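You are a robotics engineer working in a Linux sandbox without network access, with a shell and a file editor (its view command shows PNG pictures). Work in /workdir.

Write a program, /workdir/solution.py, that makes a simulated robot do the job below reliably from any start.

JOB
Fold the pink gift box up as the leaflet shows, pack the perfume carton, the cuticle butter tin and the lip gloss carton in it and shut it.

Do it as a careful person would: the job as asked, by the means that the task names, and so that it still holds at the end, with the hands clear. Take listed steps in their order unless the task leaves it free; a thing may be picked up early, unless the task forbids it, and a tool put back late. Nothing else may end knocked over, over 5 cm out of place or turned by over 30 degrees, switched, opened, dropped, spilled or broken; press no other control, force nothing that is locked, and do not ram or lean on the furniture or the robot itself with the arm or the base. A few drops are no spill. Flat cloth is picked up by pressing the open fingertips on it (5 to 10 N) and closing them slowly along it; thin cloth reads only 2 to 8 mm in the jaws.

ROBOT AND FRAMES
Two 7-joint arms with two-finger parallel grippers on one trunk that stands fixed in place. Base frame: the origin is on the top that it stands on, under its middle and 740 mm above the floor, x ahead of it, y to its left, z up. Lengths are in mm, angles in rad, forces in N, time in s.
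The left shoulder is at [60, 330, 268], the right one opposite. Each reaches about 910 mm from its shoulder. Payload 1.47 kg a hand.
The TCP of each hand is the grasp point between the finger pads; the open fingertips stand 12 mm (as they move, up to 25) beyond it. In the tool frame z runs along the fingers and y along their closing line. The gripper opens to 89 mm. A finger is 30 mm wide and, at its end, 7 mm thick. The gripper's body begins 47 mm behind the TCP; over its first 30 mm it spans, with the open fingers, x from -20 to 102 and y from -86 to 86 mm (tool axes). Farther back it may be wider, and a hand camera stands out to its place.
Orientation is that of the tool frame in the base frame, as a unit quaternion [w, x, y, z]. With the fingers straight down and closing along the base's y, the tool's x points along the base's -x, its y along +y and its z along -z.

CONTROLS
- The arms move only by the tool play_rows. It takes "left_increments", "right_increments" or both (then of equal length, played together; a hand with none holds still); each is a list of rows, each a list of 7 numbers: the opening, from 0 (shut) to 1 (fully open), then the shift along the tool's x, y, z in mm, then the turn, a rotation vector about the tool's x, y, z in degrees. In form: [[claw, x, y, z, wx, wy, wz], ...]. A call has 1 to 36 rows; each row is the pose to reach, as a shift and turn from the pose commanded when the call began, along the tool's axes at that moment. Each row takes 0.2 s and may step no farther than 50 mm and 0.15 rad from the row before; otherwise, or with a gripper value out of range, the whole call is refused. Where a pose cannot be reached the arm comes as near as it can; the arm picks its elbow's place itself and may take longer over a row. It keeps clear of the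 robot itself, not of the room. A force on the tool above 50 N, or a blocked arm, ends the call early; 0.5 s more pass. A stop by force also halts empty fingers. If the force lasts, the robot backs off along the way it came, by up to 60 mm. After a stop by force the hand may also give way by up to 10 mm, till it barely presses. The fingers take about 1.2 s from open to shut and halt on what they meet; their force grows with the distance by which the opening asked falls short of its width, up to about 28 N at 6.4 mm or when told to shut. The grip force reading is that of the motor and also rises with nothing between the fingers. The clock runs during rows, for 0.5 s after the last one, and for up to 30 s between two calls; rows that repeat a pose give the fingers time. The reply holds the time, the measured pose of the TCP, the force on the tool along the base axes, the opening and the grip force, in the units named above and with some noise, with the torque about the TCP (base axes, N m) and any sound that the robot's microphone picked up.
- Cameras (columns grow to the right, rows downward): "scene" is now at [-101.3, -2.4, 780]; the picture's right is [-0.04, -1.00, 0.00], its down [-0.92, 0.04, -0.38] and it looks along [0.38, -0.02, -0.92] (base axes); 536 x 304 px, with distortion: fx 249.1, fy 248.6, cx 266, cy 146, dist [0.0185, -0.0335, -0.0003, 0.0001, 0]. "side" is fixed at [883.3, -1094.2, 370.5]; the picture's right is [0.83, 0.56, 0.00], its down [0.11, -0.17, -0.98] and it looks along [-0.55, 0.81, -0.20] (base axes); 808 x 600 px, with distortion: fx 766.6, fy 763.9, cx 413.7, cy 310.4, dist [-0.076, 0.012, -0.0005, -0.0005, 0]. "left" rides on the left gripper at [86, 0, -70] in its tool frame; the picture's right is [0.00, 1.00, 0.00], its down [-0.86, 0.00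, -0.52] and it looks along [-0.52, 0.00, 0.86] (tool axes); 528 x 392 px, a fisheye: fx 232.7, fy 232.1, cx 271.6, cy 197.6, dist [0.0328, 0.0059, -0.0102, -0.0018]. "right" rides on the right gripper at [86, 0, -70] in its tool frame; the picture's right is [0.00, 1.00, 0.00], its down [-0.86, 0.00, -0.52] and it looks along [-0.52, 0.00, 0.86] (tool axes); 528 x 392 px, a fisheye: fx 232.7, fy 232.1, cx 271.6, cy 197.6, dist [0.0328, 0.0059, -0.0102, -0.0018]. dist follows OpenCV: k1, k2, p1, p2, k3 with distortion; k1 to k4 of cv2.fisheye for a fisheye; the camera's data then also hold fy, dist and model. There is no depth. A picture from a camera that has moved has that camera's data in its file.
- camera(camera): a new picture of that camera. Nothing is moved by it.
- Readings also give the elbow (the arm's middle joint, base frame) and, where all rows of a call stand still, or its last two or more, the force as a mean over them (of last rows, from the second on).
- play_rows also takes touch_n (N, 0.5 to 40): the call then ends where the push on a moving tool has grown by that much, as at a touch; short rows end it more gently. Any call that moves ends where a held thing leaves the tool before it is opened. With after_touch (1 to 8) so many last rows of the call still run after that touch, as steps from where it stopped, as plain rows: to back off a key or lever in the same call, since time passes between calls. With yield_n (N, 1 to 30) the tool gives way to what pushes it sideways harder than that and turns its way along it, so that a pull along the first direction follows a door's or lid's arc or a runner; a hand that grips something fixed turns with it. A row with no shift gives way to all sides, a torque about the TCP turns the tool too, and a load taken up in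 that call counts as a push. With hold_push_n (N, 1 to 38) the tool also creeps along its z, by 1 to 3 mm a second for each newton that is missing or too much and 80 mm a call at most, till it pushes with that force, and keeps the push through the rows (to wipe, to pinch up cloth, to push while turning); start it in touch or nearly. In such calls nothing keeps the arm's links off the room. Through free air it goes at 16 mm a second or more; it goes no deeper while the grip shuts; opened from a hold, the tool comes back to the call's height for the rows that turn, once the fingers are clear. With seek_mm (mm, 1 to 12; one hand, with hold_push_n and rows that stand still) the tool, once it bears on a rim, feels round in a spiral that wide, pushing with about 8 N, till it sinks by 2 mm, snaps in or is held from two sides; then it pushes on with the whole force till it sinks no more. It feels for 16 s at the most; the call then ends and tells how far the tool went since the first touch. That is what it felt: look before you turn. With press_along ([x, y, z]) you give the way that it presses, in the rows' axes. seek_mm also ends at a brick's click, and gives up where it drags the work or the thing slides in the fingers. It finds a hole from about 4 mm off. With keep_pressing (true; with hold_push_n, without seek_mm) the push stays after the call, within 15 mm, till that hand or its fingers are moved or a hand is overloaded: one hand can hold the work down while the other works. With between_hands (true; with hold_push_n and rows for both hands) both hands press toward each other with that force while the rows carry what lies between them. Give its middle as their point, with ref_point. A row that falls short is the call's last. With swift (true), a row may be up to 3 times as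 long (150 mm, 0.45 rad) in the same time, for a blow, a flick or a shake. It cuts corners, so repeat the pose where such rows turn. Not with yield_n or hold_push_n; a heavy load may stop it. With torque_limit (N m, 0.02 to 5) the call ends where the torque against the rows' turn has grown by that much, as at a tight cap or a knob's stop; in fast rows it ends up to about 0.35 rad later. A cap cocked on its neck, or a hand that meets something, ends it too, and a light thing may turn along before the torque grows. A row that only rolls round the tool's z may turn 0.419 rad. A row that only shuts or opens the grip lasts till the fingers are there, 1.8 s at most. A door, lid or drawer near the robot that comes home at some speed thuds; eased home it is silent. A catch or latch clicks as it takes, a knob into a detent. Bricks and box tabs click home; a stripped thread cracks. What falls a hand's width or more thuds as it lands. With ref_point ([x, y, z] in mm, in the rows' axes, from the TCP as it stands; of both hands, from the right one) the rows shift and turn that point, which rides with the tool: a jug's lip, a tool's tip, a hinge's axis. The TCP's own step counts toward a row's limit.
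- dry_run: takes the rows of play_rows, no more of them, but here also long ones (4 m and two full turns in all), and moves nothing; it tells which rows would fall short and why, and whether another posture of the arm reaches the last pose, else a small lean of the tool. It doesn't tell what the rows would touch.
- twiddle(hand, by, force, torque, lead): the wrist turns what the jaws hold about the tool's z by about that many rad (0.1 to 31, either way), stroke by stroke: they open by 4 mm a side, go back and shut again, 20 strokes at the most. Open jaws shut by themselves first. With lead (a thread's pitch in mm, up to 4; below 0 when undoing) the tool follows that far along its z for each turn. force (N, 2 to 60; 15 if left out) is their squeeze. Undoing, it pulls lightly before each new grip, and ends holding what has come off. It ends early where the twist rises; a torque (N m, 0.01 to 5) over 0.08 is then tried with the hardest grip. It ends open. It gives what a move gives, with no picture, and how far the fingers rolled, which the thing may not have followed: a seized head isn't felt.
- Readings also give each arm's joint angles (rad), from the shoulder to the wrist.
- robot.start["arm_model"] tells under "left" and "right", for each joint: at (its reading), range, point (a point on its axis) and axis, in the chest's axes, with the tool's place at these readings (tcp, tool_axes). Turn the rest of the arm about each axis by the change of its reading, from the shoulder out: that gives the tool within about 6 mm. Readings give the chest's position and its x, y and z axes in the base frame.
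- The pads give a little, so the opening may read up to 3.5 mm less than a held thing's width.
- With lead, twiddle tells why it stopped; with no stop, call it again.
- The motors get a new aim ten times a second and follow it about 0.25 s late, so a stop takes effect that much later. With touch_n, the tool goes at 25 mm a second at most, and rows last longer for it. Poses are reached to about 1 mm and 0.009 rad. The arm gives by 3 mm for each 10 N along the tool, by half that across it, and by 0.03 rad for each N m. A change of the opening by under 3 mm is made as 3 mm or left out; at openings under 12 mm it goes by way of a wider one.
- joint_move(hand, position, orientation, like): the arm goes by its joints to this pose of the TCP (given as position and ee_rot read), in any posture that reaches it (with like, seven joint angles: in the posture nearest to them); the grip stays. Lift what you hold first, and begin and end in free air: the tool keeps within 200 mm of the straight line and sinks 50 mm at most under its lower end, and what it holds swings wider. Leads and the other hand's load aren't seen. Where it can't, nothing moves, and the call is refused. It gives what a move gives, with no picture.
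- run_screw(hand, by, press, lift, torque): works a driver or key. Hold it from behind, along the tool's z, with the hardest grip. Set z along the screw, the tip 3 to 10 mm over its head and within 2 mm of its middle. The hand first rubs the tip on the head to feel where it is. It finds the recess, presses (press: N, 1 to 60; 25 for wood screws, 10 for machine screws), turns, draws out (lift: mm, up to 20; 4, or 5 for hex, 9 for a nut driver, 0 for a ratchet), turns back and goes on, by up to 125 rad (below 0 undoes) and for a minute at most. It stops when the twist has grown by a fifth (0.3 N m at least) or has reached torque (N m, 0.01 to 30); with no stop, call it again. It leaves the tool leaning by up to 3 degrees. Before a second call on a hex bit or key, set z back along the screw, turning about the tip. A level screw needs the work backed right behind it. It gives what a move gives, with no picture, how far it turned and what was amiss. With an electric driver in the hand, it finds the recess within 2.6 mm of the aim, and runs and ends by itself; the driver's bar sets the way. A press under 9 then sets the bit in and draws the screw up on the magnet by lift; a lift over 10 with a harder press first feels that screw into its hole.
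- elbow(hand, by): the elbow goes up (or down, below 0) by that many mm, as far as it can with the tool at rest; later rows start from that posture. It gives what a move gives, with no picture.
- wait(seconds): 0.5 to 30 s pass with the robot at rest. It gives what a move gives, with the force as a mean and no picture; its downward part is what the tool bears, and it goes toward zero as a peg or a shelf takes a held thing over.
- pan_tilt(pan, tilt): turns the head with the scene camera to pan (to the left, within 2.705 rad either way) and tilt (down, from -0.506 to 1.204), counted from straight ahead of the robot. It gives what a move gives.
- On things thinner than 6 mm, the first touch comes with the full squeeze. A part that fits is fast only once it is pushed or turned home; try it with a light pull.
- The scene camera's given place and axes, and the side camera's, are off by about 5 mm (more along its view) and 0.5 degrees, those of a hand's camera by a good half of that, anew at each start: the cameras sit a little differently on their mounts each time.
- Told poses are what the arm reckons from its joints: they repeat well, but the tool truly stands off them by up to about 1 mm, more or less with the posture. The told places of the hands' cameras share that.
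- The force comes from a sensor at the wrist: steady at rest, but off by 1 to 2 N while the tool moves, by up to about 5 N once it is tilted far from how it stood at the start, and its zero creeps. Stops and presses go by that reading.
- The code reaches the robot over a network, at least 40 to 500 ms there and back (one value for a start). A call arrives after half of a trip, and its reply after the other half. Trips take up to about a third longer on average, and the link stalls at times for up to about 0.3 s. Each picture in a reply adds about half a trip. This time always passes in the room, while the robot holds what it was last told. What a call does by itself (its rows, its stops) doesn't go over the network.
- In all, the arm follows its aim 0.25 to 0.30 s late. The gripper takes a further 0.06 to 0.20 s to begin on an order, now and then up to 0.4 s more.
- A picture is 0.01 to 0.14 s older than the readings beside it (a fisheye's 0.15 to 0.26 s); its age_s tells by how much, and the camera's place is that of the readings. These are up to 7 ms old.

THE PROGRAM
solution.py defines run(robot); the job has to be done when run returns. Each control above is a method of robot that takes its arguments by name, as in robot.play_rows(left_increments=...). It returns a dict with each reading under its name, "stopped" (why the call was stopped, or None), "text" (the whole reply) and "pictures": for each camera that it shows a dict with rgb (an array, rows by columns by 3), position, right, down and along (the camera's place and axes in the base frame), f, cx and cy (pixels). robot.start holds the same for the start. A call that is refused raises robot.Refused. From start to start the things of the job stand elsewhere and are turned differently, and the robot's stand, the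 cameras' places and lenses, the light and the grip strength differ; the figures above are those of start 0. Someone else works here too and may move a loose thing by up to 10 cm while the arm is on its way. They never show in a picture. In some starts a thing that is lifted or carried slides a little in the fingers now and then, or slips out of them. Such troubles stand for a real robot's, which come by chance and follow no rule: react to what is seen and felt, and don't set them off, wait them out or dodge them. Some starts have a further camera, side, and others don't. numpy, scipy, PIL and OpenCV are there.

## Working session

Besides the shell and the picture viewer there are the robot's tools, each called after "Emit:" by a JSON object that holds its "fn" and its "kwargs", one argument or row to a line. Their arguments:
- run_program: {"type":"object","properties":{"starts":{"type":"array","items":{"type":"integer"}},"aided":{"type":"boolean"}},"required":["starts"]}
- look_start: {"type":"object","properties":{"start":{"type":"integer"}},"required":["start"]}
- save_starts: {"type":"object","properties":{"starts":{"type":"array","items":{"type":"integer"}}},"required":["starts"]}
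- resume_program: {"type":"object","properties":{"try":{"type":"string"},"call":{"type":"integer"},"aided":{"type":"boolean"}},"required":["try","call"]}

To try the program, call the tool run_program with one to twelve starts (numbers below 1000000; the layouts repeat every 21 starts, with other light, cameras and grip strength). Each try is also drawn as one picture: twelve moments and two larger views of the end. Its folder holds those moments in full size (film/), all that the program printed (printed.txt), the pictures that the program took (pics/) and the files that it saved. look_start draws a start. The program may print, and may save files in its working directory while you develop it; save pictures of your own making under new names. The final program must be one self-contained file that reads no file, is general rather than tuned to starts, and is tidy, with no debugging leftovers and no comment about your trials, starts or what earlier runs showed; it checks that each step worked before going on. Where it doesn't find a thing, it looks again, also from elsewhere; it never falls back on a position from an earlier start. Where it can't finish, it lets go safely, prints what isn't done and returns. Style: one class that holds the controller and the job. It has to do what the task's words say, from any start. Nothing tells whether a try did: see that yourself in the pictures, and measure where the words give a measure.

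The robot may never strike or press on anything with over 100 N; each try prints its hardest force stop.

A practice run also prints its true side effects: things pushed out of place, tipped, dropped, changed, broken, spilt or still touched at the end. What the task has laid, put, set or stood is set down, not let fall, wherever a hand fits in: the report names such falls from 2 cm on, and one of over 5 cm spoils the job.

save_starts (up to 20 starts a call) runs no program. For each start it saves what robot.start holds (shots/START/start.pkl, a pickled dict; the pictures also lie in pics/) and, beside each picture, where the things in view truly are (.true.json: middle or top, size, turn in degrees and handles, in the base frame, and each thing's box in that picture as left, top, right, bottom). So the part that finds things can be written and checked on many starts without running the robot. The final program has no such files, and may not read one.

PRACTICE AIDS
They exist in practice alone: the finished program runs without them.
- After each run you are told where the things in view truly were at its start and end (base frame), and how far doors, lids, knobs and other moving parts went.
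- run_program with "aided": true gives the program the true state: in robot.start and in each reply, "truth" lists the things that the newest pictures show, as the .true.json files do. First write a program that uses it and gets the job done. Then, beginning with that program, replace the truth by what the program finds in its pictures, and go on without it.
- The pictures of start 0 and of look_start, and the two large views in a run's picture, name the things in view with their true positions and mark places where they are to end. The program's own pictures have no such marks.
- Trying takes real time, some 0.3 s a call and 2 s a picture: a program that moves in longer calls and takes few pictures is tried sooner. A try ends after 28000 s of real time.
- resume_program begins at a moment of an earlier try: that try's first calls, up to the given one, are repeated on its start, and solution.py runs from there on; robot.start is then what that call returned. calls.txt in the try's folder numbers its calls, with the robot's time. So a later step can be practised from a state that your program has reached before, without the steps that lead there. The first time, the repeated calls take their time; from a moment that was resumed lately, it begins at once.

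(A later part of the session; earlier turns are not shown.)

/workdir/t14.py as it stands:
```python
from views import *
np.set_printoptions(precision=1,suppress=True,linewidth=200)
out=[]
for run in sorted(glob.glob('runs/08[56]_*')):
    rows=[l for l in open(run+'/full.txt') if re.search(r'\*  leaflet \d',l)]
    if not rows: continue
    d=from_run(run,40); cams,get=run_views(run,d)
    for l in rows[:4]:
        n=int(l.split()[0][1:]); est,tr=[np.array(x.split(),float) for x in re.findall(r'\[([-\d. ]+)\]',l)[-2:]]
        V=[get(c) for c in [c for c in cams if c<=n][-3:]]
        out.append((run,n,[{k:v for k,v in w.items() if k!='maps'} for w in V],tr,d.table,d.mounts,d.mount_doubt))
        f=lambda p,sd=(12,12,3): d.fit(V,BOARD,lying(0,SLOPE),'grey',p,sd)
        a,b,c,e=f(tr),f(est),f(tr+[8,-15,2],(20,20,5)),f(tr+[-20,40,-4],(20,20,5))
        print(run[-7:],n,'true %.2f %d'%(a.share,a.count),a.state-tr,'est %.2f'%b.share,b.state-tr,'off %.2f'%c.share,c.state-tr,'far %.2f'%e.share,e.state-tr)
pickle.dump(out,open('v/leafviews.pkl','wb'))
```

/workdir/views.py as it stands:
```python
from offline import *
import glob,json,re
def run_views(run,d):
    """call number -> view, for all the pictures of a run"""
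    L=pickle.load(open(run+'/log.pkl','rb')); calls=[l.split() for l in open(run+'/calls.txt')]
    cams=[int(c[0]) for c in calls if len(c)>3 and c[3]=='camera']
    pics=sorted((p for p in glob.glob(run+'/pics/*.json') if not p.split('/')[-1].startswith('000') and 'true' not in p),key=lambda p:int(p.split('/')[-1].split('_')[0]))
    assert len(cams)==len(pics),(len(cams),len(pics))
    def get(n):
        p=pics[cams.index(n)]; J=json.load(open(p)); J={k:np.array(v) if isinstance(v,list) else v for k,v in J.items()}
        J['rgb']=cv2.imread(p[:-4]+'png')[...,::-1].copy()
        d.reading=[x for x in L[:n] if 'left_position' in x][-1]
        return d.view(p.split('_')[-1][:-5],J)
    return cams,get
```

```bash
cd /workdir && export OMP_NUM_THREADS=1 && sed -i "s/d=from_run(run,40);/d=from_run(run,40,sorted(glob.glob(run+'\/at*.pkl'))[0]);/" t14.py && python t14.py
```

```text
start14 43 true 0.51 292 [-0.2  1.7 -0.1] est 0.51 [-0.2  1.7 -0.1] off 0.51 [-0.2  1.7 -0.1] far 0.51 [-0.3  1.8 -0.2]
start14 57 true 0.55 247 [-0.4 -0.6 -0.2] est 0.55 [-0.4 -0.6 -0.2] off 0.54 [-0.4 -0.6 -0.2] far 0.55 [-0.4 -0.5 -0.2]
start14 80 true 0.59 294 [ 1.5 -0.9 -0.6] est 0.59 [ 1.5 -0.9 -0.6] off 0.59 [ 1.5 -1.  -0.6] far 0.60 [ 1.5 -0.8 -0.6]
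start14 87 true 0.64 290 [ 1.4 -1.1 -0.6] est 0.64 [ 1.4 -1.1 -0.6] off 0.64 [ 1.4 -1.2 -0.6] far 0.64 [ 1.4 -1.  -0.6]
start18 44 true 0.56 279 [ 0.7  0.3 -0.1] est 0.56 [ 0.7  0.3 -0.1] off 0.56 [ 0.7  0.3 -0.1] far 0.56 [ 0.7  0.3 -0.1]
start18 69 true 0.73 268 [ 1.4 -2.3  0.8] est 0.73 [ 1.4 -2.3  0.8] off 0.73 [ 1.5 -2.4  0.8] far 0.72 [ 1.5 -2.2  0.8]
start18 77 true 0.71 272 [ 1.6 -2.9  0.9] est 0.71 [ 1.6 -2.9  0.9] off 0.71 [ 1.6 -2.9  0.9] far 0.69 [ 1.6 -2.8  0.9]
start18 103 true 0.64 179 [ 1.3 -0.4  0.4] est 0.64 [ 1.3 -0.4  0.4] off 0.64 [ 1.3 -0.4  0.4] far 0.51 [ 0.2 10.7  0.1]
_start4 49 true 0.59 253 [-1.9  0.3  0.3] est 0.59 [-1.9  0.3  0.3] off 0.59 [-1.9  0.2  0.3] far 0.59 [-1.9  0.3  0.3]
_start4 68 true 0.68 268 [-1.9  0.2  0.2] est 0.68 [-1.9  0.2  0.2] off 0.68 [-1.9  0.2  0.2] far 0.68 [-1.9  0.2  0.2]
_start4 93 true 0.71 302 [-1.7  1.5 -0. ] est 0.71 [-1.7  1.5 -0. ] off 0.71 [-1.7  1.4 -0. ] far 0.71 [-1.8  1.6 -0. ]
_start4 109 true 0.68 265 [-1.7  0.1  0.3] est 0.68 [-1.7  0.1  0.3] off 0.68 [-1.7  0.1  0.3] far 0.68 [-1.7  0.2  0.3]
tart100 48 true 0.64 243 [-1.9 -1.1  0.1] est 0.63 [-1.9 -1.1  0.1] off 0.63 [-1.9 -1.2  0.1] far 0.65 [-1.9 -1.1  0.1]
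tart100 68 true 0.59 273 [-1.1 -1.2  0.1] est 0.59 [-1.1 -1.2  0.1] off 0.59 [-1.1 -1.3  0.1] far 0.58 [-1.2 -1.1  0.1]
tart100 967 true 0.51 194 [-1.5  1.5 -0.3] est 0.51 [-1.5  1.6 -0.3] off 0.51 [-1.4  1.5 -0.3] far 0.45 [-1.4 11.7 -0.3]
tart100 989 true 0.70 242 [-1.4  0.1 -0.6] est 0.70 [-1.4  0.1 -0.6] off 0.70 [-1.4  0.1 -0.6] far 0.70 [-1.5  0.2 -0.6]
tart103 40 true 0.52 293 [0.4 3.5 0.1] est 0.52 [0.4 3.5 0.1] off 0.52 [0.4 3.5 0.1] far 0.53 [0.5 3.7 0.1]
tart103 62 true 0.56 287 [ 0.9  2.  -0.2] est 0.56 [ 0.9  2.  -0.2] off 0.56 [ 0.9  2.  -0.2] far 0.57 [ 0.9  2.1 -0.2]
tart103 835 true 0.53 224 [ 1.9  3.9 -0.5] est 0.53 [ 1.9  4.  -0.5] off 0.53 [ 1.9  3.9 -0.5] far 0.53 [ 1.9  8.  -0.5]
tart103 858 true 0.65 281 [ 0.2  3.2 -0.4] est 0.65 [ 0.2  3.2 -0.4] off 0.65 [ 0.2  3.2 -0.4] far 0.64 [ 0.2  3.3 -0.4]
start66 48 true 0.69 314 [ 1.8 -0.2  0.1] est 0.69 [ 1.8 -0.2  0.1] off 0.69 [ 1.8 -0.2  0.1] far 0.69 [ 1.8 -0.2  0.1]
start66 70 true 0.57 290 [ 1.8 -0.8  0.3] est 0.58 [ 1.8 -0.8  0.3] off 0.57 [ 1.8 -0.8  0.3] far 0.58 [ 1.7 -0.6  0.3]
start67 49 true 0.56 281 [ 0.2 -1.2  0.3] est 0.56 [ 0.2 -1.2  0.3] off 0.56 [ 0.2 -1.3  0.3] far 0.56 [ 0.2 -1.1  0.3]
start67 74 true 0.60 295 [ 2.  -0.9  0.1] est 0.60 [ 2.  -0.9  0.1] off 0.60 [ 2.  -0.9  0.1] far 0.60 [ 1.9 -0.8  0.1]
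start70 44 true 0.65 230 [-0.2 -1.9  0.6] est 0.13 [ 72.  248.1 -17.6] off 0.65 [-0.2 -1.9  0.6] far 0.65 [-0.2 -1.9  0.6]
start70 65 true 0.80 131 [ 0.1 -0.4  0.3] est 0.80 [ 0.1 -0.5  0.3] off 0.80 [ 0.1 -0.5  0.3] far 0.80 [-0.  -0.2  0.2]
start70 92 true 0.78 219 [ 1.3 -1.3 -0. ] est 0.78 [ 1.3 -1.3 -0. ] off 0.78 [ 1.3 -1.3 -0. ] far 0.78 [ 1.2 -1.3 -0. ]
start70 897 true 0.45 240 [ 0.7 -0.3 -0.1] est 0.45 [ 0.7 -0.3 -0.1] off 0.45 [ 0.8 -0.4 -0.1] far 0.41 [ 0.8 18.8 -0.1]
start74 46 true 0.74 240 [ 1.   7.2 -0.6] est 0.74 [ 1.   7.5 -0.6] off 0.74 [ 1.2  7.2 -0.6] far 0.75 [ 0.5  8.1 -0.7]
start74 76 true 0.71 149 [ 2.3  5.9 -0.7] est 0.71 [ 2.3  6.  -0.7] off 0.71 [ 2.4  5.9 -0.6] far 0.71 [ 2.2  6.3 -0.7]
start74 932 true 0.66 182 [ 5.6  5.7 -0.3] est 0.66 [ 5.8  5.9 -0.3] off 0.66 [ 6.2  5.6 -0.3] far 0.67 [ 5.1  7.4 -0.3]
start74 958 true 0.60 257 [ 0.3 -1.3  0.5] est 0.60 [ 0.3 -1.3  0.5] off 0.59 [ 0.2 -1.4  0.5] far 0.60 [ 0.5 -1.   0.5]
start81 45 true 0.58 222 [-1.5  2.1 -0.2] est 0.58 [-1.5  2.2 -0.2] off 0.55 [-1.5  2.2 -0.2] far 0.44 [-2.2  8.4 -0.4]
start81 76 true 0.61 288 [ 0.1 -0.   0.4] est 0.61 [0.1 0.  0.4] off 0.61 [ 0.1 -0.   0.4] far 0.61 [0.1 0.1 0.4]
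start81 914 true 0.56 215 [0.1 1.2 0.3] est 0.48 [  0.6 -17.6   0.5] off 0.56 [0.1 1.2 0.3] far 0.52 [0.4 3.8 0.5]
start81 938 true 0.67 180 [2.  0.4 0.1] est 0.07 [ 70.7 159.7 -38.8] off 0.67 [2.  0.4 0.1] far 0.50 [-1.3 26.4 -0.3]
```

```bash
cd /workdir; wc src/*.py; cat src/d_see.py
```

```text
   235   1564   9959 src/a_base.py
   196   1416   9916 src/a_bb_vision.py
    27    290   1880 src/a_c_class.py
   154    839   7806 src/b_move.py
   332   2705  21895 src/c_plan.py
   325   2401  20716 src/d_see.py
   709   4769  40907 src/e_job.py
  1978  13984 113079 total
    # ---- Seeing

    def mounted(self, view, mounts):
        """A view with its camera shifted and turned on its mount."""
        axes = np.column_stack([view[key] for key in ('right', 'down', 'along')])
        shift, swing = mounts.reshape(-1, 2, 3)[CAMERAS.index(view['name'])]
        return {**view, 'position': view['told'] + axes @ shift,
                'axes': axes @ Rotation.from_rotvec(np.radians(swing)).as_matrix()}

    @staticmethod
    def blinds(camera, arms):
        """Of the balls round the post and both arms, those that may hide things from a camera."""
        return np.vstack([POST[:None if camera in HANDS else 10], *(arms[hand][16 * (hand == camera):] for hand in HANDS)])

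    def view(self, camera, picture=None):
        picture = picture or self.call('camera', camera=camera)['pictures'][camera]
        balls = self.blinds(camera, {hand: self.arm(hand) for hand in HANDS})
        return self.mounted({**picture, 'name': camera, 'told': np.array(picture['position']),
                             'maps': colours(picture['rgb']), 'balls': balls}, self.mounts)

    @staticmethod
    def slopes(shape, frames, state):
        """How a shape's rims move with each number of its state."""
        here = rim(shape, frames(state))
        return np.array([(rim(shape, frames(state + .1 * step)) - here) * 10 for step in np.eye(len(state))])

    def unhidden(self, view, points):
        """Which points a camera has in sight, and not behind a part of the box."""
        return in_sight(view, points) & ~covers(BLANK, box_frames(self.box_state()), view['position'], points - view['position'], .98)

    def sight_lines(self, view, shape, frames, slopes):
        """The points of an outline that a camera has in sight, the way across it at each, how far they move that
        way with the shape's state and the cameras' mounts, and the size of a pixel there."""
        on, points, across = contour(shape, frames, view['position'])
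        seen = self.unhidden(view, points) if shape is not BLANK and self.locked else in_sight(view, points)
        points, across, rays = points[seen], across[seen], points[seen] - view['position']
        mounts = np.zeros((len(points), len(CAMERAS), 6))
        mounts[:, CAMERAS.index(view['name'])] = -np.c_[across @ view['axes'], np.radians(cross(rays, across)) @ view['axes']]
        rates = np.c_[dot(slopes[:, on][:, seen], across).T, mounts.reshape(len(points), 6 * len(CAMERAS))]
        return points, across, rates, np.linalg.norm(rays, axis=1) / view['f']

    def fit(self, views, shape, frames, colour, state, doubt, expected=None):
        """Adjust the state of a shape until its outline lies on the edges of a colour in the pictures.

        `expected` and `doubt` are the mean and the spread of what was known before.
        """
        count = len(state)
        expected = np.r_[state if expected is None else expected, self.mounts]
        state = np.r_[state, self.mounts]
        known = np.linalg.inv(block_diag(np.diag(np.square(doubt)), self.mount_doubt))
        for span in (16, 12, 8, 6, 4, 4, 4):
            now, slopes = frames(state[:count]), self.slopes(shape, frames, state[:count])
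            rows = []
            for view in (self.mounted(view, state[count:]) for view in views):
                points, across, rates, pixel = self.sight_lines(view, shape, now, slopes)
                offsets, clear = find_edges(view, colour, points, across, span) if len(points) else (pixel, pixel)
                rows.append(np.c_[rates, offsets * pixel, clear, np.hypot(pixel * max(span / 3, EDGE_NOISE), MODEL_NOISE)])
            latest, rows = len(rows[-1]), np.vstack(rows)
            rates, (offsets, clear, noise), step = rows[:, :-3], rows[:, -3:].T, np.zeros(len(state))
            for scale in (3, 2, 1.3, 1, 1):
                weights = clear / (1 + ((offsets - rates @ step) / scale / noise) ** 2) ** 2 / noise ** 2
                covariance = np.linalg.inv(known + rates.T * weights @ rates)
                step = covariance @ (rates.T @ (weights * offsets) + known @ (expected - state))
            state = state + step
        found = (clear > .5) & (abs(offsets - rates @ step) < noise)
        return Fit(state[:count], state[count:], covariance, found.sum() / (len(found) + 4),
                   found[len(found) - latest:].sum() / (latest + 4), len(found))

    def viewpoints(self, hand, centre):
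        """Poses of a hand, beginning with the one that it has, from which its camera may see a spot on the table."""
        poses = [self.goal[hand]]
        for bearing, (out, height, lean), roll in itertools.product(
                range(0, 360, 30), ((50, 200, 0), (70, 320, 0), (170, 270, 10), (260, 230, 25), (150, 430, 0), (280, 400, 15)),
                (-70, 0, 70)):
            away = np.array([cos(bearing), sin(bearing), 0])
            R = aim((cos(bearing + roll), sin(bearing + roll)), away * lean)
            poses.append(Pose(centre * [1, 1, 0] + away * out + Z * height - R @ self.lenses[hand]['position'], R, poses[0].o))
        return poses

    def best_view(self, shape, frames, state, covariance, wanted, taken):
        """Go where a hand's camera best brings the doubt about a shape down to what is wanted, and take a picture."""
        now, slopes, known = frames(state), self.slopes(shape, frames, state), np.linalg.inv(covariance)
        options = []
        for hand in set(HANDS) - self.busy:
            poses, lens = self.viewpoints(hand, rim(shape, now).mean(0)), self.lenses[hand]
            stack = self.stack(poses)
            costs, balls = self.arm_cost(hand, stack)
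            costs += shortfall(self.gap(balls[:, :-4], self.card(10)), 45, 15)
            costs += .3 + np.linalg.norm(stack.p - stack.p[0], axis=1) / 800 + (1 - stack.R[:, :, 0] @ stack.R[0, :, 0]) / 8
            other = {OTHER[hand]: self.arm(OTHER[hand])}
            costs += np.minimum(shortfall(self.gap(balls, other[OTHER[hand]]), 75, 50), 1)
            costs[0] = 0
            for k in np.argsort(costs)[:90]:
                eye = poses[k].p + poses[k].R @ lens['position']
                if costs[k] > 3 or any(view['name'] == hand and np.linalg.norm(view['told'] - eye) < 70 for view in taken):
                    continue
                view = {**lens, 'position': eye, 'axes': poses[k].R @ lens['axes'],
                        'balls': self.blinds(hand, {hand: balls[k], **other})}
                *_, rates, pixel = self.sight_lines(view, shape, now, slopes)
                after = np.linalg.inv(known + rates.T * (.5 / np.hypot(pixel * EDGE_NOISE, MODEL_NOISE) ** 2) @ rates)
                excess = np.log(np.maximum(np.sqrt(np.diag(after)) / wanted, .8) / .8).sum()
                options.append((excess + .5 * costs[k], k, hand, poses[k]))
        for _, k, hand, pose in sorted(options, key=lambda option: option[:3])[:4]:
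            with contextlib.suppress(Blocked):
                if k:
                    self.travel(hand, pose)
                return self.view(hand)
        return self.view('scene')

    def scan_creases(self, views, state, expected, doubt):
        """Try all angles for the creases in much doubt, and keep those at which the box covers the most pink."""
        sights, centre = [], rim(BLANK, box_frames(state)).mean(0)
        for view in views:
            ahead = unit(centre - view['position'])
            right = unit(cross(ahead, view['axes'][:, 1]))
            points = centre + grid(*[np.sinh(np.linspace(-1.5, 1.5, 70)) * 170] * 2) @ [right, cross(ahead, right), Z]
            points = points[in_sight(view, points)]
            if len(points):
                score = (2 * ramp(view['maps']['pink'], .25, .55) - 1) * view['maps']['lit']
                sights.append((view['position'], points - view['position'], sample(score, project(view, points[None]))[0]))

        def merit(trial):
            frames = box_frames(trial)
            return (sum(score[covers(BLANK, frames, eye, rays)].sum() for eye, rays, score in sights)
                    - 6 * np.log1p(((trial - expected) / doubt) ** 2).sum())
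        loose = [k for k in range(3, len(state)) if doubt[k] >= 8]
        for k in loose * min(len(loose), 2):
            angles = np.r_[state[k], expected[k], np.arange(-32, 113, 8)]
            state = max((np.where(np.arange(len(state)) == k, angle, state) for angle in angles), key=merit)
        return state

    def box_state(self):
        return np.r_[self.place, [self.folds[name] for name in CREASES]]

    def expect(self, changes):
        """Note the angle to which each of some creases is being brought, and by how much it may miss that."""
        for name, (angle, doubt) in changes.items():
            self.folds[name] = self.folds[name] if angle is None else angle
            self.doubts[name] = max(doubt, self.doubts.get(name, 0))

    def play_in(self, crease):
        """By how much a crease may move while it is left alone."""
        firm = self.locked and crease in ('front', 'back') or crease[1] in self.locked and crease[0] != 'wing'
        return .2 if firm or abs(self.folds[crease]) < 3 else 1.5

    def look(self, within=.7, calibrate=False):
        """Find the box's place and the creases that are in doubt, from as many viewpoints as that takes.

        While the blank is flat, its pictures also tell how the cameras sit on their mounts.
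        """
        expected = state = self.box_state()
        doubt = np.r_[30, 30, 15, [self.doubts.get(name, self.play_in(name)) for name in CREASES]]
        wanted = np.r_[within, within, within / 2, np.where(doubt[3:] > 4, 1.5, np.inf),
                       np.tile([.7, .7, .7, .15, .15, .15], 2) if calibrate else [np.inf] * 12, [np.inf] * 6]
        covariance, views = block_diag(np.diag(doubt ** 2), self.mount_doubt), []

        def attempt(pictures, anew):
            place = self.search_box(pictures, state, 150, state[2] + np.arange(-48, 49, 6))[0] if anew else state[:3]
            mean = np.r_[place, expected[3:]]
            start = self.scan_creases(pictures, np.r_[place, state[3:]], mean, doubt)
            return pictures, self.fit(pictures, BLANK, box_frames, 'pink', start, doubt, mean)
        for _ in range(8):
            views.append(self.best_view(BLANK, box_frames, state, covariance, wanted, views))
            fits = [attempt(views, False)]
            if fits[0][1].latest < .6:  # The box may have been moved, even since the picture before.
                fits += [attempt(views[first:], True) for first in {0, len(views) - 1}]
            kept, fit = max(fits, key=lambda option: option[1].latest + .15 * (len(option[0]) == len(views)))
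            self.note('view', views[-1]['name'], fit)
            if fit.share > .45:
                gain = np.log(np.maximum(np.diag(covariance) / wanted ** 2, 1)
                              / np.maximum(np.diag(fit.covariance) / wanted ** 2, 1)).sum()
                views, state, covariance = kept, fit.state, fit.covariance
                self.place = state[:3]
                settled = (np.diag(covariance) < wanted ** 2).all() and len(views) > (doubt[3:].max() >= 8)
                if fit.latest > .5 and (settled or gain < .5 and len(views) > 2):
                    break
        if fit.share <= .45:
            raise Failed('the box cannot be made out')
        self.note('looked', views, expected, doubt, fit)
        self.folds.update(zip(CREASES, state[3:]))
        self.doubts = {}
        if abs(state[3:]).max() < 1:
            self.mounts, self.mount_doubt = fit.mounts, covariance[len(state):, len(state):]

    def find_table(self, views):
        """The table's top is an oblong with wood just inside its edges and none just outside. The blank lies in front."""
        shape = solid([rectangle(*TABLE)], 1, 25)
        marks = [(shape.points * [1, 1, 0] - way * 28 * shape.outs, lambda maps, way=way: way * (2 * maps['table'] - 1), 1)
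                 for way in (1, -1)]
        found, score = search(views, marks, self.place, 560, np.arange(0, 180, 1.5), 16)
        self.table = self.fit(views, shape, lying(-1), 'table', found, (20, 20, 2)).state
        self.table[2] += 180 * (self.local(self.place * [1, 1, 0], self.table)[1] > 0)
        return score

    def find_leaflet(self, views):
        """The leaflet is a leaning board with pink drawings on white that faces the table's front."""
        width, length = LEAFLET

        def drawings(maps):
            ink = ramp(maps['pink'], .3, .7)
            return np.minimum(blur(ink, 5), blur((1 - ink) * (1 - maps['wood']) * maps['lit'], 5)) * 4 - maps['wood']
        board = grid(np.linspace(-.47, .47, 12) * width, np.linspace(.04, .8, 8) * length) @ turn(X, SLOPE).T
        around = np.vstack([grid(np.linspace(-.5, .5, 12) * width, [-12]),
                            grid([-width / 2 - 15, width / 2 + 15], np.linspace(0, 200, 6)) @ turn(X, SLOPE).T])
        marks = [(board, drawings, 1), (around, lambda maps: maps['wood'], .4)]
        found, score = search(views, marks, self.table, TABLE[0] / 2, self.table[2] + np.arange(-30, 31, 3), 10)
        self.leaflet = self.fit(views, BOARD, lying(0, SLOPE), 'grey', found, (12, 12, 3)).state
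        return score

    def locate_leaflet(self):
        covariance, views = block_diag(np.diag([400., 400, 25]), self.mount_doubt), []
        self.call('pan_tilt', pan=float(np.radians(heading(self.leaflet))), tilt=1.)
        for _ in range(3):
            views.append(self.view('scene'))
            for _ in range(2):
                views.append(self.best_view(BOARD, lying(0, SLOPE), self.leaflet, covariance, np.r_[.3, .3, .1, [np.inf] * 18], views))
            score = self.find_leaflet(views)
            self.note('leaflet', score, views)
            if score > .25:
                return self.leaflet
        raise Failed('the leaflet cannot be made out')

    def find_tray(self, views):
        """The tray is a grey oblong on the wood, with teal and purple on it."""
        def colourful(maps):
            return blur(ramp(np.maximum(maps['cuticle butter tin'], maps['lip gloss carton']), .4, .8), 2)
        length, width = TRAY
        face = grid(np.linspace(-.45, .45, 8) * length, np.linspace(-.43, .43, 4) * width, 8)
        around = solid([rectangle(length + 28, width + 28)], 0, 25).points
        marks = [(face, lambda maps: -maps['wood'] - ramp(maps['pink'], .4, .7) * ramp(maps['lip gloss carton'], .4, .2), 2),
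                 (around, lambda maps: maps['wood'], 1), (grid(np.linspace(-.42, .42, 15) * length, [0], 20), colourful, 1)]
        found, score = search(views, marks, self.table, TABLE[0] / 2 + 60, np.arange(0, 180, 6), 8)
        shape = solid([rectangle(length, width, 16)], 10, 10)
        self.tray = self.fit(views, shape, lying(), 'grey', found, (10, 10, 5)).state
        return score

    def find_room(self, views):
        """Find the table, the leaflet and the tray. Returns how well each was seen."""
        return self.find_table(views), self.find_leaflet(views), self.find_tray(views)

    def search_box(self, views, centre, distance, yaws):
        def pink(maps):
            return ramp(maps['pink'], .25, .55) - maps['wood']
        frames = box_frames(np.r_[0, 0, 0, [self.folds[name] for name in CREASES]])
        within = rim(BLANK._replace(points=BLANK.points - 8 * BLANK.outs), frames)[::2]
        around = rim(BLANK._replace(points=BLANK.points + 10 * BLANK.outs), frames)
        around = around[(around[:, 2] < 9) & ~covers(BLANK, frames, Z * 1e4, around - Z * 1e4)][::2]
        marks = [(within, pink, 1), (around, lambda maps: -pink(maps), len(around) / len(within))]
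        return search(views, marks[:1 + (len(around) > 0)], centre, distance, yaws, 8)

    def sight(self, name, view, centre, distance, share=.5):
        """Look within a distance of `centre` for a present's colour, framed by the edges of its top.

        Its place is noted if it is there and if that share of its outline is in sight.
        """
        present = PRESENTS[name]
        shape, frames = present_shape(present)
        top, oblong = rim(shape, frames(np.zeros(3))), present.length > present.width
        face, ring = np.vstack([top - 4 * shape.outs, top * [.5, .3, 1]]), top + 7 * shape.outs
        rows, columns = np.indices(view['rgb'].shape[:2])
        tint = view['maps'][name] * framed(view, columns, rows)
        marks = [(face[::2], lambda maps: tint, 1), (ring[::2], lambda maps: -tint, .8),
                 (top[::2], lambda maps: cv2.dilate(maps['edge'], np.ones((5, 5))), 1)]
        place, _ = search([view], marks, centre, distance, np.arange(0, 180, 6 if oblong else 180), 3)

        def shown(points):
            """Those of the present's points that are in sight, and not just past the edge of something in front of them."""
            world = spread(points, place)
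            return points[self.unhidden(view, world) & self.unhidden(view, world + 12 * unit((view['position'] - world) * [1, 1, 0]))]
        for span in (20, 20, 5):
            outline = self.local(spread(top, place), self.place)
            if (abs(outline.mean(0)) < INSIDE).all():  # It cannot reach through the walls of the box.
                place = place - turn(Z, self.place[2]) @ (np.maximum(outline.max(0) - INSIDE, 0) + np.minimum(outline.min(0) + INSIDE, 0))
            rays = spread(ring, place) - view['position']  # The present's own flanks may show its colour too.
            beside = ring[~np.any([covers(shape, lying(z)(place), view['position'], rays) for z in range(1, 18, 4)], 0)]
            marks = [(shown(top), lambda maps: maps['edge'], 1), (shown(face), lambda maps: tint, .5),
                     (beside[in_sight(view, spread(beside, place))], lambda maps: -tint, .7)]
            if len(marks[0][0]) < share * len(top) or not all(len(points) for points, *_ in marks):
                self.note('sight', name, place, 0, *np.zeros((3, 1)), view)
                return False
            place, merit = search([view], marks, place, span, place[2] + np.arange(-9, 10, 1.5) * oblong, 1)
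        edges, within, without = (sample(score(view['maps']), project(view, spread(points, place)[None])) for points, score, _ in marks)
        self.note('sight', name, place, merit, edges[0], within[0], -without[0], view)
        there = np.mean(edges > .45) > .85 and within.mean() > .25 - 3 * without.mean()
        if there:
            self.presents[name] = place
        return there

    def locate(self, name):
        """Look for a present where it should be, then on the tray, in the box and between the two, then all round."""
        shape, frames = present_shape(PRESENTS[name])
        covariance = block_diag(np.diag([400., 400, 100]), self.mount_doubt)
        wanted, taken = np.r_[.6, .6, [np.inf] * 19], []
        last, between = self.hints.get(name, self.tray), (self.tray + self.place) / 2
        around = [between + shift for shift in grid((-220, 220), (-220, 220))]
        for place in (last, last, self.tray, self.place, between, *around):
            taken.append(self.best_view(shape, frames, place, covariance, wanted, taken))
            for other in PRESENTS:
                self.sight(other, taken[-1], place, 220, .6 if other == name else .9)
            if name in self.presents:
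                return
        raise Failed(f'the {name} cannot be found')

    def survey(self):
        """Find the table, the leaflet, the tray and the blank. If one is not seen, the arms move and look again."""
        views = [self.view(camera, self.reading['pictures'][camera]) for camera in CAMERAS]
        for attempt in range(4):
            for pan in np.radians([-140, -70, 0, 70, 140]):
                self.call('pan_tilt', pan=pan, tilt=1.2)
                views.append(self.view('scene'))
            self.place, score = self.search_box(views, (100, 0), 560, np.arange(0, 360, 6))
            scores = [score, *self.find_room(views)]
            self.note('survey', scores, views)
            if np.all(np.greater(scores, (.55, .4, .25, .45))):
                break
            for hand in HANDS:
                self.stand_aside(hand, *[self.arm(OTHER[hand])] * 2, shun=self.goal[hand].p)
                views.append(self.view(hand))
        else:
            raise Failed('the blank, the leaflet or the tray of presents cannot be found')
        self.place = self.fit(views, BLANK, box_frames, 'pink', self.box_state(), [20, 20, 8] + [.1] * len(CREASES)).state[:3]
        self.call('pan_tilt', pan=float(np.radians(heading(self.place - [-160, 0, 0]))), tilt=1.1)
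        self.look(calibrate=True)
        self.find_room([self.mounted(view, self.mounts) for view in views])
```

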